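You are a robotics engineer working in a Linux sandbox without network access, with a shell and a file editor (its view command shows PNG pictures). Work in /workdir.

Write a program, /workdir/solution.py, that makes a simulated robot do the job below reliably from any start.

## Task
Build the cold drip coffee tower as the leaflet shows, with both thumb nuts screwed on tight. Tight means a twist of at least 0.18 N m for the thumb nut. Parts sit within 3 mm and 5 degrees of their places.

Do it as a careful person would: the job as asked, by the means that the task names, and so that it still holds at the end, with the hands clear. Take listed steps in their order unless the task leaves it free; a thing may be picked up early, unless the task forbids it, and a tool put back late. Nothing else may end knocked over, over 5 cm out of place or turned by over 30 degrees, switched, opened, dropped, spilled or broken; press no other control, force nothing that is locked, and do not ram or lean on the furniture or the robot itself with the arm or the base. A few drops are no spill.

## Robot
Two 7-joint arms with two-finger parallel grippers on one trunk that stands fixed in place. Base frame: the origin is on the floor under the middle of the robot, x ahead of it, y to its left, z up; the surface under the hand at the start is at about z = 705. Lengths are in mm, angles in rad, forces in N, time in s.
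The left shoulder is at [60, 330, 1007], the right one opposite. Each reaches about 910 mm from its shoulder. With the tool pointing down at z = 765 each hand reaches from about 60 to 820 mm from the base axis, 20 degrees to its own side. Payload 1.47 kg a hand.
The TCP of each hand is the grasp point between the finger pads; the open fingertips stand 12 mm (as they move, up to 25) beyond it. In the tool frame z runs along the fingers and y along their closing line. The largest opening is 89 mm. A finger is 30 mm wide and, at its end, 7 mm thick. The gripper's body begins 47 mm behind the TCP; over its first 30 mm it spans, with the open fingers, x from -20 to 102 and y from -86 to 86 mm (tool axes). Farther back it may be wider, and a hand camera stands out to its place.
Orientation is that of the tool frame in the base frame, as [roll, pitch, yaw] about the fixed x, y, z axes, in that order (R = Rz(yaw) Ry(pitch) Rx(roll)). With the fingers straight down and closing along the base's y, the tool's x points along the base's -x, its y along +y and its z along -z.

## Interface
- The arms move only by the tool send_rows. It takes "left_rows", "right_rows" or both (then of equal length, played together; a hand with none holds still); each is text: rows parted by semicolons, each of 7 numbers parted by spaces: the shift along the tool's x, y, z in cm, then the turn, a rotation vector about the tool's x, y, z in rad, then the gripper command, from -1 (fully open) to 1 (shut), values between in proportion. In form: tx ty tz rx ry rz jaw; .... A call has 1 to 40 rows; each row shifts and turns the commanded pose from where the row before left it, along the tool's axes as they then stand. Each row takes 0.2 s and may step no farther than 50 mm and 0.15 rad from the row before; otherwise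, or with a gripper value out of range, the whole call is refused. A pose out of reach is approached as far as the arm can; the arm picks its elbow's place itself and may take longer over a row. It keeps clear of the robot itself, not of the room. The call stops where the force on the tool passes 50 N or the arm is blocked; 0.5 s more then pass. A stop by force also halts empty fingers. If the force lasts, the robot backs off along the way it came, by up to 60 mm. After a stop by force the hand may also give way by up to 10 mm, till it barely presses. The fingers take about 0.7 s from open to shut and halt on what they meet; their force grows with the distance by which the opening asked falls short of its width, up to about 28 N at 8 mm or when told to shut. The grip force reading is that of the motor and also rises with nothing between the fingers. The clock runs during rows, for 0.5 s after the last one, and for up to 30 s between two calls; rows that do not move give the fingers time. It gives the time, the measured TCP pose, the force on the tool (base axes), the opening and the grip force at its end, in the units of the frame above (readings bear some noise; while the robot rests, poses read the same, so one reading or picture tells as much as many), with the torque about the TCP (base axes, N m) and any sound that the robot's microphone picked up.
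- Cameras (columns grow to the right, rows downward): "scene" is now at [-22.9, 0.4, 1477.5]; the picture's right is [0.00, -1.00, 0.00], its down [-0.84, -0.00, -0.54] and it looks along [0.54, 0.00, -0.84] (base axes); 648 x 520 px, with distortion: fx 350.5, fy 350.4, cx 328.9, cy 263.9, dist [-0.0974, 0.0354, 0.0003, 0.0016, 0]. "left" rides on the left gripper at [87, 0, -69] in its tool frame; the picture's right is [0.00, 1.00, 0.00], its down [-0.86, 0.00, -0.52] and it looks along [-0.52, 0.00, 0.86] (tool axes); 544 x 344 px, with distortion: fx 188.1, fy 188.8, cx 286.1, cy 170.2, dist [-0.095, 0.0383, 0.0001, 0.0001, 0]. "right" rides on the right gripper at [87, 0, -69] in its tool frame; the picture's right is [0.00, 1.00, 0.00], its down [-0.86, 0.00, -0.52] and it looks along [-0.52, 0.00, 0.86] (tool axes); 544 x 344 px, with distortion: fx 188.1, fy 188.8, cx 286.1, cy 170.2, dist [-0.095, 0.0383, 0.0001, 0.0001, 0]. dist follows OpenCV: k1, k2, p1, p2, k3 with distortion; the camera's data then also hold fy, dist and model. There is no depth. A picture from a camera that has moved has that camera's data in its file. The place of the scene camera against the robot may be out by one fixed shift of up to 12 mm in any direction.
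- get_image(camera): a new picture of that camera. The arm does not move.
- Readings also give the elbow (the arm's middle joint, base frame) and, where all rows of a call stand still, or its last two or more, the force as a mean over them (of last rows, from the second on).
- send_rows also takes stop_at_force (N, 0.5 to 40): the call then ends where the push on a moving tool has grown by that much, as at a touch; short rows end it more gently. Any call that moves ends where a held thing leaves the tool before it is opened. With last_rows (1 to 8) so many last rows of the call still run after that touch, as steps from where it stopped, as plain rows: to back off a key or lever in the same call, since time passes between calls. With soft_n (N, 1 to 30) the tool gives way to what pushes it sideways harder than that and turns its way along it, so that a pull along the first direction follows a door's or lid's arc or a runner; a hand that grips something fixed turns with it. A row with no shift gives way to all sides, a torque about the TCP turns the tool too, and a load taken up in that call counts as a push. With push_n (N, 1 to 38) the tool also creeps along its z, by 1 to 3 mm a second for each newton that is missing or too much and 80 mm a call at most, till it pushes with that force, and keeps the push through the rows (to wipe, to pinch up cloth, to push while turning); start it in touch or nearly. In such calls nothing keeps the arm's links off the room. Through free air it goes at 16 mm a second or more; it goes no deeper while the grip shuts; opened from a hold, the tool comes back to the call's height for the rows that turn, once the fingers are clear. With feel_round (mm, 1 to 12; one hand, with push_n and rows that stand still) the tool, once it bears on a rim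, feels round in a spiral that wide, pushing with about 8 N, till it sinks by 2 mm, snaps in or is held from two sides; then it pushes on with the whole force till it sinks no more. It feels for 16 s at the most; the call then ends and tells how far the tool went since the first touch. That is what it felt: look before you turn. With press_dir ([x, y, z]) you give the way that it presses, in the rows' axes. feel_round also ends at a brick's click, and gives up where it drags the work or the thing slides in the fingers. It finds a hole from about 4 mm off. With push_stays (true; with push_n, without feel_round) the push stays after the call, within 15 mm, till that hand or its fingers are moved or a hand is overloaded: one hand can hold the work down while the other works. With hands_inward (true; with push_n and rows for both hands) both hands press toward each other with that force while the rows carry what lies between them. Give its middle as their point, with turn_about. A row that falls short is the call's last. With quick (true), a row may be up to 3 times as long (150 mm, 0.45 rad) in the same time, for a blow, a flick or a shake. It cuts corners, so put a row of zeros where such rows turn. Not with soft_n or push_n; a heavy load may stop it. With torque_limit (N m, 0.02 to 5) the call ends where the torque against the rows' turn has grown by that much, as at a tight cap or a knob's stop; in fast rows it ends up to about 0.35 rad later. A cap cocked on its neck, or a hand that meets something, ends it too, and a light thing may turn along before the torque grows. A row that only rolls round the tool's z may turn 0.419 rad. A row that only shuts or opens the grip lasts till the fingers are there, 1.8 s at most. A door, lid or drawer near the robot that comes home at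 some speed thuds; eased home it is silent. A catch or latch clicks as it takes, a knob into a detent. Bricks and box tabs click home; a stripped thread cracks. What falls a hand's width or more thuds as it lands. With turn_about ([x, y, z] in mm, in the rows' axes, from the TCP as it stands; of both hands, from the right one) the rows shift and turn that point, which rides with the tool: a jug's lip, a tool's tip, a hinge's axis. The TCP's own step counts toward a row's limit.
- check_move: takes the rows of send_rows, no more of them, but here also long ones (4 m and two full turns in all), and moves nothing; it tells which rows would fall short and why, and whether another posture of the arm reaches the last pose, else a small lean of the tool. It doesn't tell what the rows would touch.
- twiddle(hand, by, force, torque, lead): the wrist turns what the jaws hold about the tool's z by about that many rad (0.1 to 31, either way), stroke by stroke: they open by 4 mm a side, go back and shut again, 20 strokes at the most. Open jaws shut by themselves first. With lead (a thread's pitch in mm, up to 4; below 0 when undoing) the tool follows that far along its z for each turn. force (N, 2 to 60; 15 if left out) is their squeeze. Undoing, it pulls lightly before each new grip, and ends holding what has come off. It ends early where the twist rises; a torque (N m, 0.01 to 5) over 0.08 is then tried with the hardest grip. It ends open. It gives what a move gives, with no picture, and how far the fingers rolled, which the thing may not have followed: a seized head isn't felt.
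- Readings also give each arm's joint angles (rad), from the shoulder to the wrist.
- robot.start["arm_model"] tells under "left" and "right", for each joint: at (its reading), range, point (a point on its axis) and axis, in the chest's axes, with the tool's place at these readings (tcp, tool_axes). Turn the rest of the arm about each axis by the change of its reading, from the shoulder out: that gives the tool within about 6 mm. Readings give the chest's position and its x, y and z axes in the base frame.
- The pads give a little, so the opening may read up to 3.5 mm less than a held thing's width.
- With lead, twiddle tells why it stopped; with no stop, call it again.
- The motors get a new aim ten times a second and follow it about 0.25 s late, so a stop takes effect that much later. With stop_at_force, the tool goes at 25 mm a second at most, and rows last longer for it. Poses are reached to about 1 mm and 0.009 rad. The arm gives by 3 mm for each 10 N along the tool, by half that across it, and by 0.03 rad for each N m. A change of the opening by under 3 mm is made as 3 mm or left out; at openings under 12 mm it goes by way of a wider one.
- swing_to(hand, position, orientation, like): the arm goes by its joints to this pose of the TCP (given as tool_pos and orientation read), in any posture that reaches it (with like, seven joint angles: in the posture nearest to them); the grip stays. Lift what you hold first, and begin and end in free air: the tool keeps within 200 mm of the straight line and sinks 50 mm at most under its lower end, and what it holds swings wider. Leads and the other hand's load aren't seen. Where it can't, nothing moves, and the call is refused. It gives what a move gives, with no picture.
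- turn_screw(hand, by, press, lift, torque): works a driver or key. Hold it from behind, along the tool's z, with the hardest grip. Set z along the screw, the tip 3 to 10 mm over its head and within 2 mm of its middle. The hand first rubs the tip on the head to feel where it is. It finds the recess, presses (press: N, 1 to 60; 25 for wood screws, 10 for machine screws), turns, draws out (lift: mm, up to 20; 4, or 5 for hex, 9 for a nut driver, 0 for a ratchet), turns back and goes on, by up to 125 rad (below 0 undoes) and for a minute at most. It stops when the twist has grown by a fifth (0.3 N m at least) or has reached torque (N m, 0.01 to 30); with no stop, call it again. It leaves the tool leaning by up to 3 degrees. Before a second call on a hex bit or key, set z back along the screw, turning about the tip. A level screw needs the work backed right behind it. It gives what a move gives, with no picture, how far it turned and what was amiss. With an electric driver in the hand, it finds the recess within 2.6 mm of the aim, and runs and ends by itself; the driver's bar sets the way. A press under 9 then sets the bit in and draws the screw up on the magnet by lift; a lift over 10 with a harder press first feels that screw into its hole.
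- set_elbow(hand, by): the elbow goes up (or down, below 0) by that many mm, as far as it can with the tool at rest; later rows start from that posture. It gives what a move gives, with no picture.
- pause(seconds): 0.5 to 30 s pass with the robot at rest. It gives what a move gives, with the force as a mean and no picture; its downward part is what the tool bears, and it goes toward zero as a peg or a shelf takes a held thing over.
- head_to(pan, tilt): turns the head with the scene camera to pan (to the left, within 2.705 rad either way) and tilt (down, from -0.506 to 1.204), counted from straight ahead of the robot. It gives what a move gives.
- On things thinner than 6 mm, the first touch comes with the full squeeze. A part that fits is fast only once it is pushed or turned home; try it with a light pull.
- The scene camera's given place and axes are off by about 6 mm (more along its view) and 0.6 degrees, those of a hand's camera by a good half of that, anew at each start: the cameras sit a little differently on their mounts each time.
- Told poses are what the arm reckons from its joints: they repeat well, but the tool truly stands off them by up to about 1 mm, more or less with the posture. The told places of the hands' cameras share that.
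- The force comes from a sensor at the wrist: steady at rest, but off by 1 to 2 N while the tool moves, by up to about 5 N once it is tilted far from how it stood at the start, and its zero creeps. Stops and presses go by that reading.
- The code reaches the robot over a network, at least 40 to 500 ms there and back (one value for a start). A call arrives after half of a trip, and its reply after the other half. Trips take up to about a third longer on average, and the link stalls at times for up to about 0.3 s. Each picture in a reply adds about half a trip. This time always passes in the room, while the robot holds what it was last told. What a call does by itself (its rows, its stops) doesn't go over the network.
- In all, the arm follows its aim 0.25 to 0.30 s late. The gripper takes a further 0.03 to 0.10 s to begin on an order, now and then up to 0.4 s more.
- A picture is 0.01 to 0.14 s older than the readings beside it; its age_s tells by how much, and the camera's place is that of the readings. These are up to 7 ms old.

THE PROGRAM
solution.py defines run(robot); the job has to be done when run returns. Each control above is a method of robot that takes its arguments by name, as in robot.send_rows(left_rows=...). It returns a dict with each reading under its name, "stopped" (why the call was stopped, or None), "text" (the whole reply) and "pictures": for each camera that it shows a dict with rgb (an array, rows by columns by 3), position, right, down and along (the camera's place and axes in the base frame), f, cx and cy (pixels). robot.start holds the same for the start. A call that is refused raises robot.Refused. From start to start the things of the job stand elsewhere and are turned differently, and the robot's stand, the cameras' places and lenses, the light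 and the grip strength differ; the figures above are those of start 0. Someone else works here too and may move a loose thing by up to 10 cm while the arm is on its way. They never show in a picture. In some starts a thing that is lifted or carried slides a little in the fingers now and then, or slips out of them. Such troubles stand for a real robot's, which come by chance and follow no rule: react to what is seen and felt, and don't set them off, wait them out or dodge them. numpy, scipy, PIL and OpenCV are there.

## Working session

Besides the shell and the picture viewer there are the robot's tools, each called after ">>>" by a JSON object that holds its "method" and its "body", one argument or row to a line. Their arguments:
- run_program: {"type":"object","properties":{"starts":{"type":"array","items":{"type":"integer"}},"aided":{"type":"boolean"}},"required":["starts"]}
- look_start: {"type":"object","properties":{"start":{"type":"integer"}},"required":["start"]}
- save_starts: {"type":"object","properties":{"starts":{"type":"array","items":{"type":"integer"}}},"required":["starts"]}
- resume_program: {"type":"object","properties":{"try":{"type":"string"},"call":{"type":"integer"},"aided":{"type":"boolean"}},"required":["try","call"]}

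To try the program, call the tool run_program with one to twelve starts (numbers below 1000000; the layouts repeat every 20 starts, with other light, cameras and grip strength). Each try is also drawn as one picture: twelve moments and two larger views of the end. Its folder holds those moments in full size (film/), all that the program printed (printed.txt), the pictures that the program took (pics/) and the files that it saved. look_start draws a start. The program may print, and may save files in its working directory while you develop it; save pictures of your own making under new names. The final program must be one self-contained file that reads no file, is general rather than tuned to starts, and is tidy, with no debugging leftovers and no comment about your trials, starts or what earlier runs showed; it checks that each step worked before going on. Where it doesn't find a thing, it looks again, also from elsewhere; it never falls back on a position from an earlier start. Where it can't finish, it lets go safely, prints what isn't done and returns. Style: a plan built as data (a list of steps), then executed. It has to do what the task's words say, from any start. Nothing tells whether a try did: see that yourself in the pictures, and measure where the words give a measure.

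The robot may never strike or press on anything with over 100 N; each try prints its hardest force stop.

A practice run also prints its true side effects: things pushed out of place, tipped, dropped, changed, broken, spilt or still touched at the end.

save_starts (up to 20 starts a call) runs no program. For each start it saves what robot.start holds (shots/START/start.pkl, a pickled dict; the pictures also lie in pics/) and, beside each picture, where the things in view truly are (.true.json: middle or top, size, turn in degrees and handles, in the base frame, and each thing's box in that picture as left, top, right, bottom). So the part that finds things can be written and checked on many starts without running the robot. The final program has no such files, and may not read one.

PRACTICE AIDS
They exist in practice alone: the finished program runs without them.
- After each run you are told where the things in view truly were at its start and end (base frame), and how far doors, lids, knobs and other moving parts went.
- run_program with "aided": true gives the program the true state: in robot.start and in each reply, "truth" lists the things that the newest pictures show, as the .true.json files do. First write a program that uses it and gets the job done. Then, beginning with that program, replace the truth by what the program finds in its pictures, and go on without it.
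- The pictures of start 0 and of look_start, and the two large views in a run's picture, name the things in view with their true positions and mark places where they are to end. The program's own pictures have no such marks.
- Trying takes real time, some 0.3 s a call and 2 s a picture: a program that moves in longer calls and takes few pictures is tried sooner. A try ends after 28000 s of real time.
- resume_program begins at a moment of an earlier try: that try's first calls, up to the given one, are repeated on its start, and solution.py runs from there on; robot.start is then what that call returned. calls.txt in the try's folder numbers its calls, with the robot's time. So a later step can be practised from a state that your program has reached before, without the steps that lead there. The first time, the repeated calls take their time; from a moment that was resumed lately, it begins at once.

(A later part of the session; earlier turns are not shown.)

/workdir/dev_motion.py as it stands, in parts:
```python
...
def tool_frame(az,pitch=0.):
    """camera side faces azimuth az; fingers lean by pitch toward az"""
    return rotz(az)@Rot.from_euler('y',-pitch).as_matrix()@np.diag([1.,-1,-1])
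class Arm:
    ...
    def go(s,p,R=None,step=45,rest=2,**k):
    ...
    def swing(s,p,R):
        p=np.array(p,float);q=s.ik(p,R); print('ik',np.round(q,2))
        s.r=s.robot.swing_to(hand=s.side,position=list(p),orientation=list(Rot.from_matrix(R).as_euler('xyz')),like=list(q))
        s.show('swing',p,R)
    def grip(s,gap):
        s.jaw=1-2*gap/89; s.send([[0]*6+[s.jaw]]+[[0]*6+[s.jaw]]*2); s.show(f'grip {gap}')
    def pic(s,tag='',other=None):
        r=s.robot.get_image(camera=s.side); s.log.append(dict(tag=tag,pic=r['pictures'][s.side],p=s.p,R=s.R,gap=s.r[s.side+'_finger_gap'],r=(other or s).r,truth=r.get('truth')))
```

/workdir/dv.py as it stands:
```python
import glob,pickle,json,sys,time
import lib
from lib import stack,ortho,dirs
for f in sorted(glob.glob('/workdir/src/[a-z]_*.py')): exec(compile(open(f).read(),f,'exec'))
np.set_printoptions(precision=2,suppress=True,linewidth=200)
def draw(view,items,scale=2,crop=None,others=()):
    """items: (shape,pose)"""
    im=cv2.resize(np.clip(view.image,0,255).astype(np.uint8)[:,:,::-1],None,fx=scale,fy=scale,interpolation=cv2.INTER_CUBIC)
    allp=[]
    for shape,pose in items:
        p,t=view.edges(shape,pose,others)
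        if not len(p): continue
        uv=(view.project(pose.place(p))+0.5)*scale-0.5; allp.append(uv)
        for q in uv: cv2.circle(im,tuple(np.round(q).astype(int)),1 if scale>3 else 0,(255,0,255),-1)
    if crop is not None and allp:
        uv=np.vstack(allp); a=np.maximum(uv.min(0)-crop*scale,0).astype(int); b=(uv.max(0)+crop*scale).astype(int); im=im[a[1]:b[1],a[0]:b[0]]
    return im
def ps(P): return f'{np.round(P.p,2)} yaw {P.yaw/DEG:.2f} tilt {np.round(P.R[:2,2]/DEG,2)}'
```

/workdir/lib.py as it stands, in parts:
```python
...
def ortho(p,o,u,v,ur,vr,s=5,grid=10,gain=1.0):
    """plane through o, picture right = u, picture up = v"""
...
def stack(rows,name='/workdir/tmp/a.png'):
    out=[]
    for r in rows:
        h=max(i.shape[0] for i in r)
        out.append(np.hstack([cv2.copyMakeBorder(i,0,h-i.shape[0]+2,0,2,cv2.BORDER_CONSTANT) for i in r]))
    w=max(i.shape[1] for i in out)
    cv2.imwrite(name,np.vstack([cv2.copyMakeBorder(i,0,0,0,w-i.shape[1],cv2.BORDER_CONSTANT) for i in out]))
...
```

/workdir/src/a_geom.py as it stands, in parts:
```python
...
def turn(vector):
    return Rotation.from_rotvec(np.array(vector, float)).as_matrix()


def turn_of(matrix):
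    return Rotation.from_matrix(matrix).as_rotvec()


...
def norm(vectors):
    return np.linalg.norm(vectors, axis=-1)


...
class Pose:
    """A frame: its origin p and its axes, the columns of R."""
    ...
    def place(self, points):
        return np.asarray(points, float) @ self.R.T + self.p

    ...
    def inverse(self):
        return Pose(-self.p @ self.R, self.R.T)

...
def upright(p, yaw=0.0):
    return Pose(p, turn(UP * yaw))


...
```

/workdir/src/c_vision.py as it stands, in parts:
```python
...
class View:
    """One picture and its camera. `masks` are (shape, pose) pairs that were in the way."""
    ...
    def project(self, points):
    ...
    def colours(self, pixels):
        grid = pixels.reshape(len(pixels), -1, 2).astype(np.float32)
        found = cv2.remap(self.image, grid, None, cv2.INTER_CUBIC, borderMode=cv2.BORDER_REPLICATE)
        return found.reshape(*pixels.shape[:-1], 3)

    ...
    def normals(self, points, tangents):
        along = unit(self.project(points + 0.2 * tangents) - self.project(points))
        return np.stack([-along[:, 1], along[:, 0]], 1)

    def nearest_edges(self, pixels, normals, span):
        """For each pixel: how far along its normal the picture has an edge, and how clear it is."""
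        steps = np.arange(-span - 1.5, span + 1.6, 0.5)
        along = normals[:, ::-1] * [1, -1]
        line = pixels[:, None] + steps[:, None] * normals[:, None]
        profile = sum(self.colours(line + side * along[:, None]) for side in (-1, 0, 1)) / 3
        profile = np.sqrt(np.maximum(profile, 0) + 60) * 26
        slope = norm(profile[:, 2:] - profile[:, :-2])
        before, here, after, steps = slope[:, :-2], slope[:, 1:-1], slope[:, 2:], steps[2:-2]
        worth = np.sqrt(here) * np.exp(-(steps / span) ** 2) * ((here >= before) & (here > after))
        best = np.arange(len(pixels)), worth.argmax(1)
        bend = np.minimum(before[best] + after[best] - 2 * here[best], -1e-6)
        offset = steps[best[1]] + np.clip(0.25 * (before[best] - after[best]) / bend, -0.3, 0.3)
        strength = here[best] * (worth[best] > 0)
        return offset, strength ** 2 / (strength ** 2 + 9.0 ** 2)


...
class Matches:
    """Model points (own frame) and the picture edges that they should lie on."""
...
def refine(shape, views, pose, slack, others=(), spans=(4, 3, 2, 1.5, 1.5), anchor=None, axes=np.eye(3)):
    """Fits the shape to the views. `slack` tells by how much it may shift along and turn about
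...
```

View /workdir/tmp/a.png

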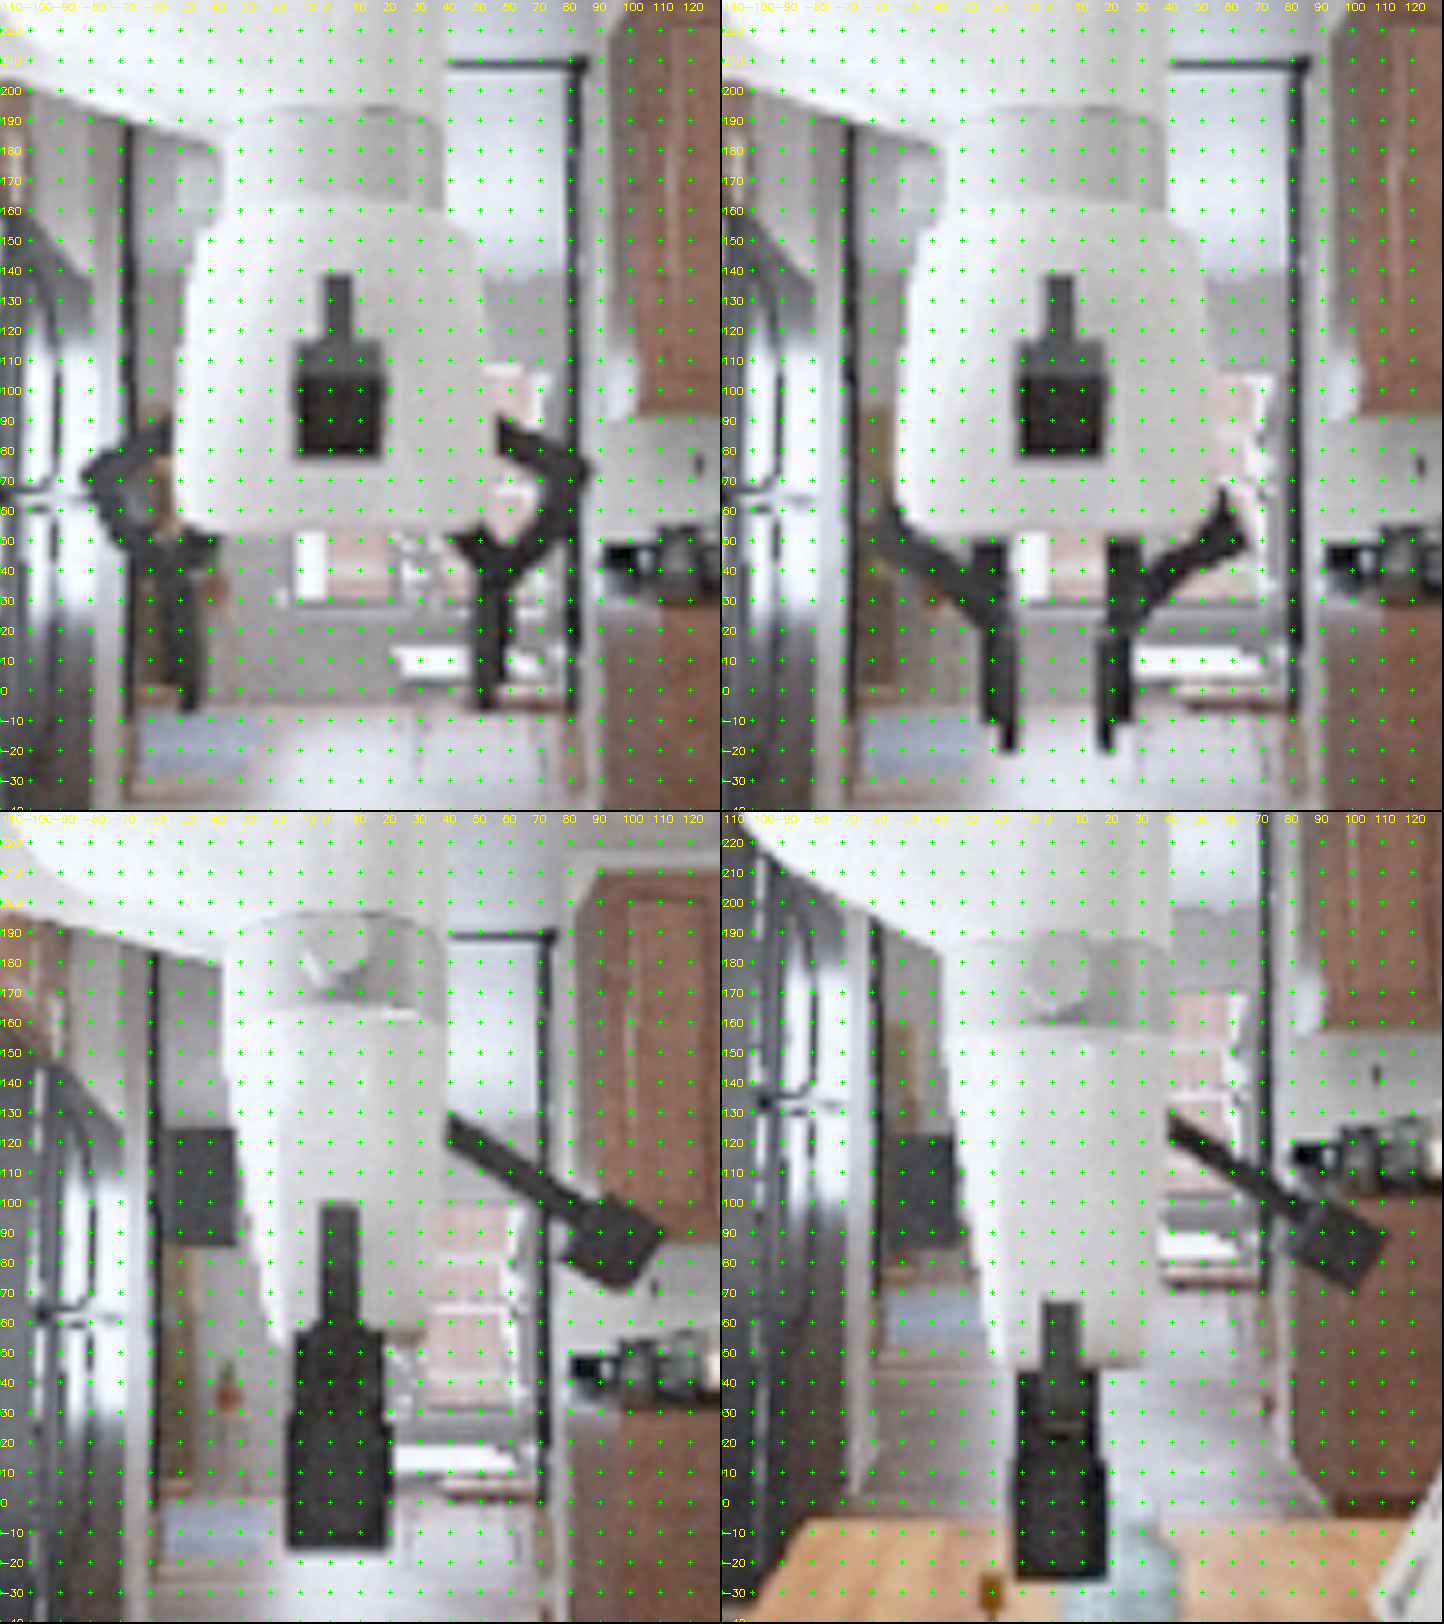

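```bash
cd /workdir; echo $PYTHONPATH; python3 - < tmp/t1.py
```

```text
cam in tool [ 86.16   1.02 -68.97] yaw 89.99 tilt [-29.68  -0.12]
[462.46 -44.1  699.77] yaw -89.96 tilt [-1.04  0.28] 0.69 523 0.04
[463.65 -44.03 700.4 ] yaw -90.05 tilt [0.19 0.29] 0.69 482 0.03
[464.37 -44.25 701.19] yaw -90.15 tilt [0.07 0.22] 0.76 462 0.03
[465.42 -40.05 700.74] yaw -90.10 tilt [-0.23  0.11] 0.72 482 0.03
[463.77 -38.47 699.44] yaw -90.12 tilt [ 0.19 -0.23] 0.71 455 0.03
[464.28 -41.84 698.82] yaw -89.90 tilt [-0.43  0.25] 0.74 453 0.03
[462.9  -43.81 699.82] yaw -90.05 tilt [-1.01 -0.12] 0.76 515 0.03
[458.97 -43.59 698.87] yaw -90.36 tilt [-0.24 -0.45] 0.7 525 0.04
[457.69 -41.43 699.31] yaw -90.19 tilt [ 0.28 -0.04] 0.71 472 0.03
[457.89 -41.54 699.78] yaw -90.11 tilt [0.16 0.15] 0.75 476 0.03
[462.56 -43.88 700.  ] yaw -89.87 tilt [-0.84  0.16] 0.75 518 0.03
right 0 mount [-3.05  2.19 -3.46] [-0.24 -0.18  0.47] base [461.13 -40.6  704.06] -90.56346721134555 intr [0. 0. 0. 0.] mad 0.24939612811401118
right 1 mount [-2.56  2.19 -3.56] [-0.25 -0.24  0.23] base [461.09 -40.57 704.15] -90.36760916162216 intr [-0. -0. -0.  0.] mad 0.23892338382782574
[[-0.08  0.1   0.02 -0.05  0.04  0.13 -0.15  0.28 -0.04 -0.05 -0.18]
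 [ 0.31 -0.04  0.37  0.05  0.13 -0.08 -0.35 -0.13 -0.17  0.03 -0.08]
 [ 0.12 -0.28 -0.1  -0.58  0.19  0.65 -0.03  0.35  0.12 -0.12 -0.24]]
right 2 mount [-3.51  0.64 -1.93] [ 0.4  -0.37  0.07] base [461.08 -40.61 704.5 ] -90.19258847277433 intr [-0.86 -0.77 -1.33 -3.47] mad 0.22909266560231512
cam in tool [ 86.3   -0.51 -68.9 ] yaw 89.95 tilt [-29.63  -0.02]
[466.95 -40.19 702.07] yaw -90.00 tilt [-1.23 -0.12] 0.68 515 0.03
[465.84 -40.47 702.26] yaw -89.88 tilt [-0.7   0.09] 0.69 525 0.03
[466.69 -40.31 704.71] yaw -90.07 tilt [-0.09  0.22] 0.66 482 0.03
[465.87 -40.24 704.96] yaw -90.09 tilt [-0.4   0.25] 0.71 460 0.03
[463.4  -43.81 703.98] yaw -90.17 tilt [-0.06  0.65] 0.65 482 0.03
[459.43 -42.98 702.19] yaw -90.20 tilt [0.11 0.9 ] 0.65 456 0.03
[464.06 -43.33 702.36] yaw -90.09 tilt [-0.66  0.25] 0.67 453 0.03
[467.22 -40.14 702.01] yaw -89.98 tilt [-1.29  0.13] 0.68 515 0.03
[465.86 -36.22 701.39] yaw -89.94 tilt [-0.79 -0.18] 0.68 527 0.03
[463.01 -35.21 702.02] yaw -90.10 tilt [ 0.19 -0.32] 0.65 474 0.03
[462.91 -35.41 702.31] yaw -90.07 tilt [ 0.03 -0.23] 0.66 480 0.03
[466.83 -40.24 702.6 ] yaw -89.97 tilt [-1.32  0.1 ] 0.72 519 0.03
left 0 mount [-1.13  1.7   0.32] [-0.65  0.05 -0.08] base [461.97 -39.31 703.75] -89.93951003289261 intr [0. 0. 0. 0.] mad 0.25146463077593406
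left 1 mount [-0.24  1.6   0.13] [-0.69 -0.26  0.39] base [461.95 -39.25 703.9 ] -90.48587976737937 intr [-0.  0. -0.  0.] mad 0.23903810321688074
[[ 0.25 -0.04  0.09  0.07 -0.04  0.08 -0.06  0.03  0.13 -0.11 -0.16 -0.26]
 [-0.25  0.38 -0.08  0.03  0.02 -0.11  0.17 -0.32 -0.09  0.32  0.   -0.  ]
 [ 0.09  0.18 -0.99 -0.1  -0.39  0.18 -0.14  0.18  0.58 -0.03  0.1  -0.08]]
left 2 mount [-1.19 -0.03  1.17] [-0.05 -0.39  0.22] base [461.9  -39.26 704.37] -90.30699970063127 intr [-0.52 -0.16 -1.34 -3.5 ] mad 0.23304321894586955
```

```bash
cd /workdir; cat > tmp/t2.py <<'E'
from dv import *
L,R=pickle.load(open('runs/005_start0/log.pkl','rb'))
for name,log in (('right',R),('left',L)):
    for x in log[:12]:
        c=Pose(x['p'],x['R']).inverse()@View(x['pic']).told
        print(name,c.p,turn_of(c.R)*1000,x['pic']['age_s'])
for i in range(4):
    s=pickle.load(open(f'shots/{i}/start.pkl','rb'))
    for h in ('left','right'):
        c=Pose(s[h+'_tool_pos'],Rotation.from_euler('xyz',s[h+'_orientation']).as_matrix()).inverse()@View(s['pictures'][h]).told
        print(i,h,c.p,turn_of(c.R)*1000,[s['pictures'][h][k] for k in ('f','fy','cx','cy','dist')])
E
python3 tmp/t2.py
```

```text
right [ 86.16   1.02 -68.97] [-424.87 -428.59 1527.55] 0.022
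right [ 86.25   1.02 -68.93] [-426.61 -428.68 1528.71] 0.029
right [ 86.15   0.68 -69.35] [-424.12 -426.75 1529.18] 0.037
right [ 85.47   0.08 -69.14] [-422.82 -426.98 1528.17] 0.039
right [ 85.53  -0.89 -69.  ] [-424.48 -424.83 1528.74] 0.041
right [ 85.58   0.26 -69.07] [-423.27 -425.89 1527.94] 0.031
right [ 86.48   1.08 -68.66] [-425.65 -428.66 1527.62] 0.024
right [ 86.96   1.15 -69.17] [-426.16 -426.81 1527.55] 0.015
right [ 87.87   0.4  -68.71] [-428.46 -424.69 1527.98] 0.02
right [ 87.6    0.52 -68.8 ] [-427.94 -426.78 1528.57] 0.039
right [ 86.2    1.13 -68.7 ] [-424.24 -428.58 1528.36] 0.038
right [ 86.9   -0.32 -70.29] [-425.73 -425.84 1529.31] 0.025
left [ 86.3   -0.51 -68.9 ] [-425.27 -426.37 1527.37] 0.032
left [ 86.36  -0.18 -68.67] [-425.96 -427.55 1527.09] 0.036
left [ 86.13  -0.24 -68.81] [-425.12 -428.36 1528.21] 0.02
left [ 86.08  -0.39 -69.01] [-426.16 -428.14 1528.75] 0.024
left [ 86.4    0.12 -68.76] [-427.68 -428.54 1526.99] 0.017
left [ 86.64   0.87 -68.76] [-426.91 -427.38 1529.21] 0.03
left [ 86.27   0.16 -68.75] [-427.89 -427.38 1528.78] 0.03
left [ 86.4  -0.4 -68.7] [-425.05 -426.45 1527.01] 0.03
left [ 86.45  -0.19 -68.97] [-422.85 -426.63 1527.22] 0.034
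left [ 86.6   -0.31 -68.9 ] [-422.98 -424.76 1527.21] 0.016
left [ 86.88  -0.2  -68.75] [-423.59 -426.33 1528.85] 0.034
left [ 86.4   -0.37 -68.8 ] [-425.01 -428.19 1526.84] 0.033
0 left [ 86.9    0.14 -68.8 ] [-427.08 -423.17 1528.16] [188.1, 188.8, 286.1, 170.2, array([-0.1 ,  0.04,  0.  ,  0.  ,  0.  ])]
0 right [ 87.14  -1.18 -68.73] [-427.96 -423.54 1527.66] [188.1, 188.8, 286.1, 170.2, array([-0.1 ,  0.04,  0.  ,  0.  ,  0.  ])]
1 left [ 86.8    0.22 -69.1 ] [-425.71 -425.76 1529.67] [188.1, 188.8, 286.1, 170.2, array([-0.1 ,  0.04,  0.  ,  0.  ,  0.  ])]
1 right [ 87.3   -0.69 -69.1 ] [-426.84 -425.81 1529.99] [188.1, 188.8, 286.1, 170.2, array([-0.1 ,  0.04,  0.  ,  0.  ,  0.  ])]
2 left [ 86.6   -0.12 -68.9 ] [-425.71 -425.9  1528.95] [188.1, 188.8, 286.1, 170.2, array([-0.1 ,  0.04,  0.  ,  0.  ,  0.  ])]
2 right [ 85.9   -0.09 -69.  ] [-427.29 -426.67 1530.34] [188.1, 188.8, 286.1, 170.2, array([-0.1 ,  0.04,  0.  ,  0.  ,  0.  ])]
3 left [ 86.4   -0.31 -68.8 ] [-425.11 -424.96 1528.49] [188.1, 188.8, 286.1, 170.2, array([-0.1 ,  0.04,  0.  ,  0.  ,  0.  ])]
3 right [ 86.06   0.8  -68.97] [-423.64 -425.02 1527.65] [188.1, 188.8, 286.1, 170.2, array([-0.1 ,  0.04,  0.  ,  0.  ,  0.  ])]
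```

```bash
cd /workdir; cat > tmp/t1.py <<'E'
from dv import *
from scipy.optimize import least_squares
L,R=pickle.load(open('runs/005_start0/log.pkl','rb'))
NOM=Pose([86.7,0,-69],turn([-.4258,-.4258,1.5283]))
out={};ims=[]
for name,log in (('right',R),('left',L)):
    log=[x for x in log if x['tag']=='base']
    views=[View(x['pic'],masks=[(hand_shape(x['gap']),Pose(x['p'],x['R']))]) for x in log]
    M=[]
    for v in views:
        f=refine(BASE,[v],upright([462,-40,705],-90*DEG),[10,10,10,.02,.02,.05],spans=(10,8,6,4,3,2,1.5,1.5))
        m=f.matches[0]; keep=(m.points[:,2]>23.9)&(m.clear>0.4)
        M.append(Matches(v,m.points[keep],m.normals[keep],m.pixels[keep],m.clear[keep]))
    for src in ('cam','tool','mix'):
      for mode in (0,2):
        def res(x,raw=False):
            mount=Pose(x[:3],turn(x[3:6]/100)); B=upright(x[6:9],x[9]/100); r=[]
            for i,m in enumerate(M):
                c=Pose(log[i]['p'],log[i]['R'])@NOM
                c={'cam':m.view.told,'tool':c,'mix':Pose(c.p,m.view.told.R)}[src]
                m.view.camera=c@mount
                f0,c0=m.view.focus,m.view.centre
                if mode==2: m.view.focus=f0+x[10:12]; m.view.centre=c0+x[12:14]
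                P=m.points.copy(); rad=np.hypot(P[:,0],P[:,1])<45; sq=(abs(abs(P[:,0])-70)<8)&(abs(P[:,1])<8); ou=~rad&~sq
                P[rad,:2]*=1+x[14]/42; P[sq,1]*=1+x[15]/7.25; cx=np.sign(P[sq,0])*70; P[sq,0]=cx+(P[sq,0]-cx)*(1+x[15]/7.25)+np.sign(cx)*x[16]
                if mode==2: P[ou,0]*=1+x[17]/100; P[ou,1]*=1+x[17]/62
                r.append(((m.view.project(B.place(P))-m.pixels)*m.normals).sum(1))
                m.view.focus,m.view.centre=f0,c0
            if raw: return r
            return np.r_[np.concatenate(r),x[10:]*0.01,x[16]*100]
        s=least_squares(res,np.r_[np.zeros(6),462,-40,705,-157,np.zeros(8)],loss='soft_l1',f_scale=0.3)
        print(name,src,mode,'mount',s.x[:3],s.x[3:6]/100/DEG,'base',s.x[6:9],round(s.x[9]/100/DEG,2),'intr',s.x[10:14],'dims',s.x[14:],'mad',np.median(abs(s.fun)).round(3),round(s.cost,1))
        if src=='tool' and mode==0:
            r=res(s.x,True)
            for i in (0,9):
                im=cv2.resize(M[i].view.image.astype(np.uint8)[:,:,::-1],None,fx=2,fy=2)
                for q,n,e in zip(M[i].pixels,M[i].normals,r[i]): cv2.line(im,tuple((q*2).astype(int)),tuple((q*2-n*e*20).astype(int)),(0,255,0))
                ims.append(im[60:560,250:900])
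stack([ims[:2],ims[2:]])
E
python3 tmp/t1.py
```

```text
right cam 0 mount [-3.26  2.33 -3.63] [-0.21 -0.13  0.48] base [461.14 -40.62 704.17] -90.56 intr [-0.  0.  0. -0.] dims [ 0.26 -0.16  0.    0.  ] mad 0.189 118.3
right cam 2 mount [-3.42  2.21 -2.68] [-0.13 -0.52  0.39] base [461.15 -40.59 704.12] -90.52 intr [ 0.   -0.35 -1.55 -0.26] dims [ 0.13 -0.18 -0.   -0.27] mad 0.178 104.5
right tool 0 mount [-3.43  2.07 -3.43] [-0.25 -0.1   0.46] base [461.9  -40.02 704.03] -90.53 intr [ 0.  0. -0.  0.] dims [ 0.25 -0.14  0.    0.  ] mad 0.228 154.0
right tool 2 mount [-3.63  1.93 -2.48] [-0.22 -0.79  0.45] base [461.91 -39.95 704.02] -90.6 intr [-0.06 -0.38 -2.55 -0.12] dims [ 0.12 -0.17 -0.   -0.29] mad 0.206 131.9
right mix 0 mount [-3.36  2.68 -3.57] [-0.14 -0.18  0.78] base [461.59 -39.56 704.32] -90.86 intr [0. 0. 0. 0.] dims [ 0.26 -0.16  0.    0.  ] mad 0.219 141.9
right mix 2 mount [-3.6   2.65 -2.72] [-0.23 -0.77  0.73] base [461.61 -39.5  704.24] -90.87 intr [ 0.02 -0.48 -2.24  0.36] dims [ 0.13 -0.19 -0.   -0.29] mad 0.198 121.6
left cam 0 mount [-1.13  1.82  0.13] [-0.62  0.04 -0.04] base [461.97 -39.31 703.89] -89.99 intr [-0.  0. -0. -0.] dims [ 0.22 -0.51  0.    0.  ] mad 0.189 124.6
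left cam 2 mount [-1.24  1.73  0.74] [-0.42 -0.28 -0.06] base [461.97 -39.29 703.86] -90.01 intr [ 0.11 -0.   -1.22 -0.72] dims [ 0.13 -0.53  0.   -0.17] mad 0.179 115.4
left tool 0 mount [-0.67  2.31 -0.14] [-0.57 -0.13  0.21] base [462.51 -39.91 704.56] -90.29 intr [-0. -0.  0. -0.] dims [ 0.21 -0.52  0.    0.  ] mad 0.205 135.8
left tool 2 mount [-0.75  2.2   0.76] [-0.47 -0.46  0.21] base [462.52 -39.9  704.55] -90.33 intr [-0.18 -0.39 -1.2  -0.36] dims [ 0.11 -0.53  0.   -0.21] mad 0.189 125.7
left mix 0 mount [-0.76  1.81  0.03] [-0.65 -0.1   0.24] base [462.32 -39.54 704.29] -90.3 intr [-0.  0. -0.  0.] dims [ 0.22 -0.52  0.    0.  ] mad 0.2 134.5
left mix 2 mount [-0.89  1.67  0.78] [-0.46 -0.46  0.22] base [462.32 -39.52 704.27] -90.32 intr [ 0.02 -0.07 -1.35 -0.67] dims [ 0.11 -0.54  0.   -0.21] mad 0.185 123.9
```

View /workdir/tmp/a.png

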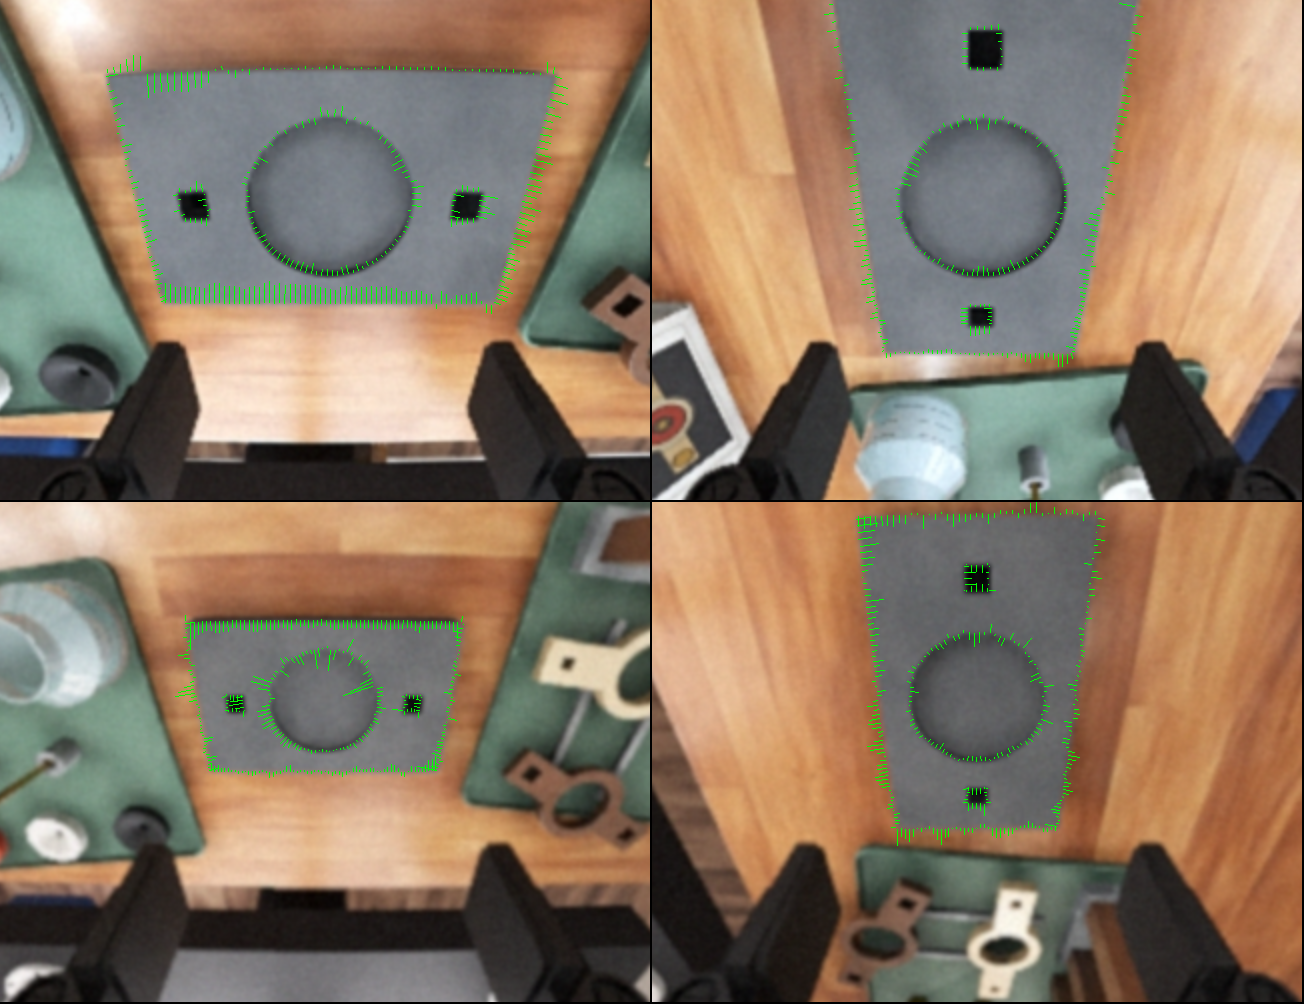

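```bash
cd /workdir; sed -i 's|        profile = np.sqrt(np.maximum(profile, 0) + 60) \* 26|        profile = TONE(profile)|' src/c_vision.py; cat > tmp/t1.py <<'E'
import dv
from dv import *
from scipy.optimize import least_squares
L,R=pickle.load(open('runs/005_start0/log.pkl','rb'))
out={};ims=[]
for gam in (1,1.5,2.2):
  dv.TONE=lambda p:128/gam*(np.maximum(p,0)/128)**gam
  for name,log in (('right',R),('left',L)):
    log=[x for x in log if x['tag']=='base']
    views=[View(x['pic'],masks=[(hand_shape(x['gap']),Pose(x['p'],x['R']))]) for x in log]
    M=[]
    for v in views:
        f=refine(BASE,[v],upright([462,-40,705],-90*DEG),[10,10,10,.02,.02,.05],spans=(10,8,6,4,3,2,1.5,1.5))
        m=f.matches[0]; keep=(m.points[:,2]>23.9)&(m.clear>0.3)
        M.append(Matches(v,m.points[keep],m.normals[keep],m.pixels[keep],m.clear[keep]))
    for mode in (0,1,2):
        def res(x,raw=False):
            mount=Pose(x[:3],turn(x[3:6]/100)); B=upright(x[6:9],x[9]/100); r=[]
            for i,m in enumerate(M):
                m.view.camera=m.view.told@mount
                f0,c0=m.view.focus,m.view.centre
                if mode==2: m.view.focus=f0+x[10:12]; m.view.centre=c0+x[12:14]
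                P=m.points.copy(); rad=np.hypot(P[:,0],P[:,1])<45; sq=(abs(abs(P[:,0])-70)<8)&(abs(P[:,1])<8); ou=~rad&~sq
                P[rad,:2]*=1+x[14]/42; P[sq,1]*=1+x[15]/7.25; cx=np.sign(P[sq,0])*70; P[sq,0]=cx+(P[sq,0]-cx)*(1+x[15]/7.25)+np.sign(cx)*x[16]
                if mode: P[ou,0]*=1+x[17]/100; P[ou,1]*=1+x[17]/62
                r.append(((m.view.project(B.place(P))-m.pixels)*m.normals).sum(1))
                m.view.focus,m.view.centre=f0,c0
            if raw: return r
            return np.r_[np.concatenate(r),x[10:]*0.01,x[16]*100]
        s=least_squares(res,np.r_[np.zeros(6),462,-40,705,-157,np.zeros(8)],loss='soft_l1',f_scale=0.3)
        print(gam,name,mode,'mount',s.x[:3],s.x[3:6]/100/DEG,'base',s.x[6:9],round(s.x[9]/100/DEG,2),'intr',s.x[10:14],'dims',s.x[14:],'mad',np.median(abs(s.fun)).round(3),round(s.cost,1),len(s.fun))
E
python3 tmp/t1.py
```

```text
1 right 0 mount [-3.29  2.42 -3.73] [-0.2  -0.13  0.52] base [461.13 -40.61 704.31] -90.6 intr [-0. -0. -0. -0.] dims [0.33 0.04 0.   0.  ] mad 0.186 116.1 3760
1 right 1 mount [-3.29  2.22 -3.01] [-0.2  -0.12  0.44] base [461.15 -40.61 704.31] -90.52 intr [ 0. -0.  0.  0.] dims [ 0.19  0.01 -0.   -0.29] mad 0.18 110.9 3760
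1 right 2 mount [-3.45  2.35 -2.87] [-0.14 -0.49  0.44] base [461.14 -40.59 704.24] -90.55 intr [ 0.16 -0.24 -1.43 -0.13] dims [ 0.19  0.02 -0.   -0.29] mad 0.176 102.3 3760
1 left 0 mount [-1.23  1.93  0.02] [-0.6   0.08 -0.1 ] base [461.97 -39.3  704.05] -89.92 intr [ 0.  0. -0.  0.] dims [ 0.29 -0.27  0.    0.  ] mad 0.184 113.3 4101
1 left 1 mount [-1.22  1.78  0.56] [-0.61  0.08 -0.1 ] base [461.98 -39.31 704.05] -89.92 intr [-0.  0. -0.  0.] dims [ 0.18 -0.29 -0.   -0.23] mad 0.177 109.7 4101
1 left 2 mount [-1.33  1.84  0.63] [-0.41 -0.22 -0.12] base [461.96 -39.29 704.01] -89.94 intr [ 0.18  0.07 -1.15 -0.66] dims [ 0.19 -0.29 -0.   -0.2 ] mad 0.171 103.6 4101
1.5 right 0 mount [-3.36  2.51 -3.89] [-0.18 -0.12  0.57] base [461.13 -40.61 704.55] -90.65 intr [-0. -0.  0.  0.] dims [0.44 0.34 0.   0.  ] mad 0.19 122.7 3760
1.5 right 1 mount [-3.36  2.32 -3.1 ] [-0.19 -0.11  0.5 ] base [461.13 -40.61 704.54] -90.57 intr [-0.  0. -0.  0.] dims [ 0.29  0.32 -0.   -0.32] mad 0.182 116.6 3760
1.5 right 2 mount [-3.5   2.51 -3.17] [-0.18 -0.43  0.5 ] base [461.13 -40.59 704.43] -90.61 intr [ 0.37 -0.11 -1.23  0.1 ] dims [ 0.28  0.32 -0.   -0.33] mad 0.179 109.0 3760
1.5 left 0 mount [-1.3   2.06 -0.18] [-0.59  0.12 -0.19] base [461.95 -39.29 704.34] -89.84 intr [ 0.  0.  0. -0.] dims [0.41 0.11 0.   0.  ] mad 0.181 113.4 4101
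1.5 left 1 mount [-1.29  1.9   0.45] [-0.59  0.12 -0.18] base [461.96 -39.3  704.33] -89.84 intr [-0.  0.  0. -0.] dims [ 0.29  0.09 -0.   -0.26] mad 0.174 108.5 4101
1.5 left 2 mount [-1.4   1.98  0.49] [-0.41 -0.16 -0.2 ] base [461.94 -39.28 704.27] -89.85 intr [ 0.23  0.07 -1.05 -0.57] dims [ 0.28  0.09 -0.   -0.24] mad 0.166 102.8 4101
2.2 right 0 mount [-3.43  2.68 -4.1 ] [-0.16 -0.1   0.59] base [461.11 -40.62 704.91] -90.66 intr [ 0. -0. -0.  0.] dims [0.56 0.62 0.   0.  ] mad 0.209 146.1 3760
2.2 right 1 mount [-3.43  2.52 -3.32] [-0.16 -0.09  0.52] base [461.11 -40.62 704.89] -90.58 intr [-0.  0.  0.  0.] dims [ 0.42  0.59 -0.   -0.31] mad 0.199 140.6 3760
2.2 right 2 mount [-3.52  2.79 -3.75] [-0.19 -0.32  0.52] base [461.11 -40.61 704.73] -90.6 intr [ 0.78  0.22 -0.9   0.33] dims [ 0.4   0.59 -0.   -0.34] mad 0.199 134.1 3760
2.2 left 0 mount [-1.38  2.2  -0.39] [-0.57  0.16 -0.29] base [461.94 -39.28 704.76] -89.73 intr [-0.  0. -0.  0.] dims [0.54 0.48 0.   0.  ] mad 0.192 136.7 4099
2.2 left 1 mount [-1.37  2.07  0.25] [-0.57  0.16 -0.28] base [461.94 -39.29 704.74] -89.73 intr [ 0. -0.  0.  0.] dims [ 0.42  0.45 -0.   -0.26] mad 0.187 132.2 4099
2.2 left 2 mount [-1.45  2.22  0.14] [-0.45 -0.08 -0.29] base [461.93 -39.27 704.66] -89.76 intr [ 0.4   0.11 -0.91 -0.31] dims [ 0.42  0.45 -0.   -0.25] mad 0.183 126.8 4099
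```

```bash
cd /workdir; python3 - <<'E'
import re
s=open('src/c_vision.py').read()
old=s[s.index("        profile = TONE(profile)"):s.index("        return offset, strength")]
new='''        light = (np.maximum(profile, 1) / 128) ** 2         # the lens blurs light, not pixel values
        slope = norm(light[:, 2:] - light[:, :-2])
        before, here, after, steps = slope[:, :-2], slope[:, 1:-1], slope[:, 2:], steps[2:-2]
        contrast = 64 * here / np.sqrt(light[:, 2:-2].mean(2) + 0.05)
        worth = np.sqrt(contrast) * np.exp(-(steps / span) ** 2) * ((here >= before) & (here > after))
        best = np.arange(len(pixels)), worth.argmax(1)
        bend = np.minimum(before[best] + after[best] - 2 * here[best], -1e-9)
        offset = steps[best[1]] + np.clip(0.25 * (before[best] - after[best]) / bend, -0.3, 0.3)
        strength = contrast[best] * (worth[best] > 0)
'''
open('src/c_vision.py','w').write(s.replace(old,new))
E
cat >> dv.py <<'E'
MOUNT0={'right':Pose([-3.43,2.68,-4.1],turn(np.array([-.16,-.1,.4])*DEG)),'left':Pose([-1.38,2.2,-.39],turn(np.array([-.57,.16,-.1])*DEG))}
def calpic(p,mount):
    c=View(p,mount).camera; q=dict(p); q.update(position=c.p,right=c.R[:,0],down=c.R[:,1],along=c.R[:,2]); return q
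E
python3 - <<'E'
from dv import *
L,R=pickle.load(open('runs/005_start0/log.pkl','rb'))
for x in [x for x in R if x['tag']=='grip'][:6]:
    g=x['r']['left_finger_gap'];P=np.array(x['r']['left_tool_pos']);v=View(x['pic'],MOUNT0['right'])
    out=[]
    for s in (-1,1):
        z=np.arange(0,-35,-.25); X=P+np.stack([0*z+s*(g/2+3),0*z-15,z],1)
        c=v.colours(v.project(X)[None]).mean(-1)[0]**2; out.append(z[np.argmax(c>(c.min()+np.median(c[-12:]))/2)])
    print(g,out)
E
cat dev_motion.py - > solution.py <<'E'
def run(robot):
    L,R=Arm(robot,'left'),Arm(robot,'right'); D=np.radians
    T={}
    for t in robot.start['truth']: T.setdefault(t['name'],t)
    L.swing([400,330,1080],tool_frame(0)); R.swing([400,-330,1080],tool_frame(0))
    def show(A,B,name,z,open_,az,s):
        c=np.array(T[name]['centre']); F=tool_frame(D(az))
        if A.r[A.side+'_finger_gap']!=open_: A.grip(open_)
        A.go([c[0],c[1],1050],F); A.go([c[0],c[1],max(z+70,900)],F); A.pic(name+' above')
        A.go([c[0],c[1],z+20],F);A.go([c[0],c[1],z],F,step=5); A.pic(name+' open'); A.grip(0); A.pic(name+' shut')
        A.go([c[0],c[1],z+40],F,step=10);A.go([c[0],c[1],1050],F); 
        P=np.array([400,s*30,1050.]); A.go(P,tool_frame(D(90*s))); A.pic(name+' held')
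        h=T[name]['size'][2]; mid=P+[0,0,c[2]-z]
        for el,dz in ((0,0),(-25,-h/2)):
            Fb=tool_frame(D(90*s),D(90+31-el-10)); d=np.array([-0.66,0,0.75]); dist=150+h*0.25
            B.go(mid+[0,0,dz]-Fb@(d*dist+[87,0,-69]),Fb); B.pic(name+f' side{el}',A)
        B.go([400,-s*200,1000],tool_frame(D(90*s),D(90)))
        A.go([c[0],c[1],1050],F);A.go([c[0],c[1],z+30],F);A.go([c[0],c[1],z],F,step=3); A.grip(open_); A.go([c[0],c[1],z+30],F,step=10); A.go([c[0],c[1],1050],F)
    R.go([400,-200,1000],tool_frame(D(90),D(90)))
    for a in (('jug funnel',742,75,90),('cup lid',742,75,90),('flask lid',742,75,90),('drip jug',795,75,0),('water flask',819,75,0),('grounds cup',778,80,0),('sieve disc',772,40,90),('valve needle',850,40,0)):
        show(L,R,*a,1)
    R.go([400,-330,1080],tool_frame(0)); L.swing([400,330,1080],tool_frame(0)); L.go([400,200,1000],tool_frame(D(-90),D(90)))
    for a in (('thumb nut',736,50,-6),('short post',795,50,-6),('long post',850,50,-6)):
        show(R,L,*a,-1)
    pickle.dump((L.log,R.log),open('log.pkl','wb'))
E
```

```text
88.9 [np.float64(-9.25), np.float64(-11.25)]
60.0 [np.float64(-18.25), np.float64(-20.25)]
39.9 [np.float64(-21.75), np.float64(-23.25)]
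23.9 [np.float64(-22.25), np.float64(-23.25)]
12.2 [np.float64(-22.25), np.float64(-23.0)]
0.0 [np.float64(-23.25), np.float64(-22.5)]
```

>>> {"method": "run_program", "body": {
  "starts": [0],
  "aided": true
}}

```text
start 0: the program ran to its end; ended at 449 s after 270 calls; force stops 1, the hardest at 50 N; side effects: none; picture: runs/007_start0/film.png
truly, at the start (base frame, mm): tower base middle [462.0, -40.0, 717.0], turned -90.0 degrees; long post middle [575.0, -240.0, 792.0], turned -96.0 degrees; short post middle [560.0, -379.0, 762.0], turned -96.0 degrees; long post middle [568.0, -309.0, 792.0], turned -96.0 degrees; short post middle [552.0, -448.0, 762.0], turned -96.0 degrees; drip jug middle [513.0, 155.0, 749.0], turned -84.0 degrees; jug funnel middle [330.0, 142.0, 719.0], turned -84.0 degrees; cup shelf middle [364.0, -285.0, 723.0], turned 60.0 degrees; grounds cup middle [506.0, 257.0, 741.0], turned -84.0 degrees; sieve disc middle [404.0, 296.0, 734.0], turned -84.0 degrees; cup lid middle [320.0, 237.0, 719.0], turned -84.0 degrees; flask shelf middle [489.0, -295.0, 723.0], turned -96.0 degrees; water flask middle [491.0, 358.0, 761.0], turned -84.0 degrees; valve needle middle [417.0, 198.0, 775.0], turned -84.0 degrees; flask lid middle [310.0, 331.0, 719.0], turned -84.0 degrees; thumb nut middle [388.0, -425.0, 718.0], turned -96.0 degrees
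truly, at the end (base frame, mm): tower base middle [462.0, -40.0, 717.0], turned -90.0 degrees; long post middle [574.0, -239.0, 792.0], turned -96.0 degrees; short post middle [564.0, -377.0, 762.0], turned -96.0 degrees; long post middle [568.0, -309.0, 792.0], turned -96.0 degrees; short post middle [552.0, -448.0, 762.0], turned -96.0 degrees; drip jug middle [518.0, 151.0, 749.0], turned -84.0 degrees; jug funnel middle [333.0, 137.0, 719.0], turned -83.0 degrees; cup shelf middle [351.0, -304.0, 723.0], turned 54.0 degrees; grounds cup middle [508.0, 265.0, 741.0], turned -91.0 degrees; sieve disc middle [407.0, 291.0, 734.0], turned -84.0 degrees; cup lid middle [323.0, 233.0, 719.0], turned -84.0 degrees; flask shelf middle [489.0, -295.0, 723.0], turned -96.0 degrees; water flask middle [471.0, 326.0, 761.0], turned -93.0 degrees; valve needle middle [421.0, 187.0, 775.0], turned -72.0 degrees; flask lid middle [312.0, 325.0, 719.0], turned -83.0 degrees; thumb nut middle [388.0, -425.0, 718.0], turned -97.0 degrees
 -5. -0.] q [ 1.25  1.38 -1.84  1.8   1.33  1.78 -0.49] F [0.3, -0.1, 0.1] gap 50.2 0.1 t 417.5
go right [ 574.5 -240.2  870.1] err [-0.5 -0.2  0.1] [-1.  4. -0.] q [ 1.28  1.45 -1.77  1.86  1.4   1.73 -0.5 ] F [0.0, -0.4, 0.2] gap 50.2 0.1 t 419.2
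go right [ 574.9 -239.9  850.1] err [-0.1  0.1  0.1] [-2. -5. -0.] q [ 1.29  1.47 -1.73  1.88  1.43  1.69 -0.5 ] F [0.0, -0.7, 0.0] gap 50.2 0.1 t 421.2
grip 0 right [ 574.9 -239.9  850.2]  q [ 1.29  1.47 -1.73  1.88  1.43  1.69 -0.5 ] F [0.2, -0.6, 0.3] gap 23.9 28.1 t 423.1
go right [ 575.2 -240.1  889.9] err [ 0.2 -0.1 -0.1] [-1.  4. -1.] q [ 1.27  1.42 -1.79  1.83  1.36  1.74 -0.5 ] F [0.1, -0.5, -0.4] gap 23.9 27.8 t 425.1
go right [ 575.  -240.4 1050.4] err [ 0.  -0.4  0.4] [-1.  0. -2.] q [ 1.15  1.19 -1.99  1.52  1.18  1.98 -0.43] F [0.3, -0.4, -0.5] gap 23.9 27.9 t 427.0
go right [ 399.2  -29.7 1049.8] err [-0.8  0.3 -0.2] [-2.  1.  5.] q [ 1.69  1.5  -2.3   1.77  1.31  2.26  1.36] F [0.1, -0.7, -0.3] gap 23.9 27.6 t 430.3
go left [ 400.    53.6 1001.6] err [ 0.   0.  -0.3] [ 5. -3. -0.] q [ 1.84 -1.27 -1.72  2.57  1.15  0.77 -2.67] F [0.3, 0.1, 0.2] gap 39.5 0.0 t 432.4
STOP stopped in row 4 (left hand): the force on the tool passed its limit at 50 N (the readings are from after the stop); the commanded pose is now the measured one
go left [399.9  52.6 958.4] err [-0.1  2.7 75.2] [260.  -5.   5.] q [ 1.94 -1.46 -1.96  2.47  1.02  0.91 -2.81] F [0.1, 0.4, -0.2] gap 39.5 0.0 t 433.9
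go left [399.6 199.6 998.8] err [-0.4 -0.4 -1.2] [ 0.  0. -2.] q [ 1.27 -0.85 -1.54  2.57  0.8   1.1  -2.22] F [0.0, 0.0, 0.1] gap 39.5 0.1 t 436.1
go right [ 575.  -240.1 1050.9] err [ 0.  -0.1  0.9] [-0.  0. -3.] q [ 1.16  1.18 -1.97  1.52  1.16  1.96 -0.42] F [0.0, -0.3, -0.3] gap 23.9 28.1 t 439.3
go right [ 575.8 -240.3  879.4] err [ 0.8 -0.3 -0.6] [ 0. -2.  4.] q [ 1.28  1.42 -1.77  1.85  1.37  1.72 -0.5 ] F [0.2, -0.3, -0.4] gap 23.9 27.8 t 441.2
go right [ 574.2 -239.7  850.3] err [-0.8  0.3  0.3] [ 0. -2.  4.] q [ 1.3   1.45 -1.72  1.88  1.41  1.67 -0.51] F [0.4, -0.4, -0.1] gap 23.9 28.4 t 444.2
grip 50 right [ 574.2 -239.7  850.4]  q [ 1.3   1.45 -1.72  1.88  1.41  1.67 -0.51] F [0.3, -0.5, 0.2] gap 50.2 0.1 t 445.7
go right [ 575.  -240.   880.5] err [0.  0.  0.5] [ 0. -2. -5.] q [ 1.28  1.42 -1.77  1.85  1.37  1.72 -0.49] F [0.1, -0.4, 0.1] gap 50.2 0.1 t 447.4
go right [ 575.3 -240.8 1050.4] err [ 0.3 -0.8  0.4] [-1.  4.  2.] q [ 1.15  1.18 -1.97  1.52  1.16  1.97 -0.43] F [0.1, -0.4, -0.1] gap 50.2 0.0 t 449.2
```

```bash
cd /workdir; grep -E "^grip 0|STOP" runs/007_start0/printed.txt | sed 's/q \[[^]]*\]//' | cut -c1-150; cat > tmp/t3.py <<'E'
from dv import *
L,R=pickle.load(open('runs/007_start0/log.pkl','rb'))
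info={'jug funnel':(742,709,20),'cup lid':(742,709,20),'flask lid':(742,709,20),'drip jug':(795,709,80),'water flask':(819,709,104),'grounds cup':(778,709,64),'sieve disc':(772,709,50),'valve needle':(850,709,132),'thumb nut':(736,709,18),'short post':(795,709,107),'long post':(850,710,165)}
def side(name,el,w,s=5):
    log,me,oth,sg=(R,'right','left',1) if any(x['tag']==name+' side0' for x in R) else (L,'left','right',-1)
    x=[x for x in log if x['tag']==f'{name} side{el}'][0]; z,foot,h=info[name]
    P=np.array(x['r'][oth+'_tool_pos'])-[0,0,z-foot]
    return ortho(calpic(x['pic'],MOUNT0[me]),P,[sg,0,0],[0,0,1],(-w,w),(-12,h+12),s,gain=1.3)
if __name__=='__main__':
    stack([[side('drip jug',0,50),side('water flask',0,50),side('grounds cup',0,42)],[side('drip jug',-25,50),side('water flask',-25,50),side('grounds cup',-25,42)]])
    stack([[side(n,e,38,6) for n in ('jug funnel','cup lid','flask lid')] for e in (0,-25)]+[[side('sieve disc',0,30),side('valve needle',0,15),side('thumb nut',0,25,6),side('thumb nut',-25,25,6),side('short post',-25,20),side('long post',0,20,4)]],'tmp/b.png')
E
python3 tmp/t3.py
```

```text
grip 0 left [329.5 142.4 741.6]   F [-0.3, 0.2, 0.2] gap 54.0 27.3 t 24.5
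grip 0 left [320.2 236.9 742.1]   F [-3.2, 0.7, 7.3] gap 54.7 27.6 t 61.5
grip 0 left [310.2 330.7 742.7]   F [-0.2, 0.0, 0.2] gap 54.0 28.2 t 98.9
grip 0 left [512.6 154.8 795.5]   F [-0.4, 0.1, 0.3] gap 51.7 27.9 t 138.6
grip 0 left [496.1 357.1 827.2]   F [2.3, -1.2, 12.6] gap 52.4 19.2 t 178.1
STOP stopped in row 3 (left hand): the held thing left the tool; the commanded pose is now the measured one
STOP stopped in row 6 (right hand): the arm was blocked (hand on something outside); the commanded pose is now the measured one
grip 0 left [504.1 257.6 776.3]   F [0.6, 0.8, 1.6] gap 35.0 20.6 t 217.1
STOP stopped in row 4 (left hand): the held thing left the tool; the commanded pose is now the measured one
grip 0 left [404.  296.1 771.3]   F [-0.2, -0.2, 0.4] gap 14.1 27.7 t 259.2
grip 0 left [417.1 198.1 849.8]   F [-0.1, -0.3, 0.2] gap 14.1 28.2 t 298.2
STOP stopped in row 5 (right hand): the arm was blocked; the commanded pose is now the measured one
grip 0 right [ 388.  -425.2  735.7]   F [-0.2, -0.3, 0.1] gap 25.8 28.3 t 345.8
STOP stopped in row 5 (left hand): the arm was blocked; the commanded pose is now the measured one
grip 0 right [ 559.9 -379.   795.6]   F [0.1, -0.4, 0.2] gap 23.9 28.4 t 384.9
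STOP stopped in row 4 (left hand): the arm was blocked (hand on something outside); the commanded pose is now the measured one
grip 0 right [ 574.9 -239.9  850.2]   F [0.2, -0.6, 0.3] gap 23.9 28.1 t 423.1
STOP stopped in row 4 (left hand): the force on the tool passed its limit at 50 N (the readings are from after the stop); the commanded pose is now th
```

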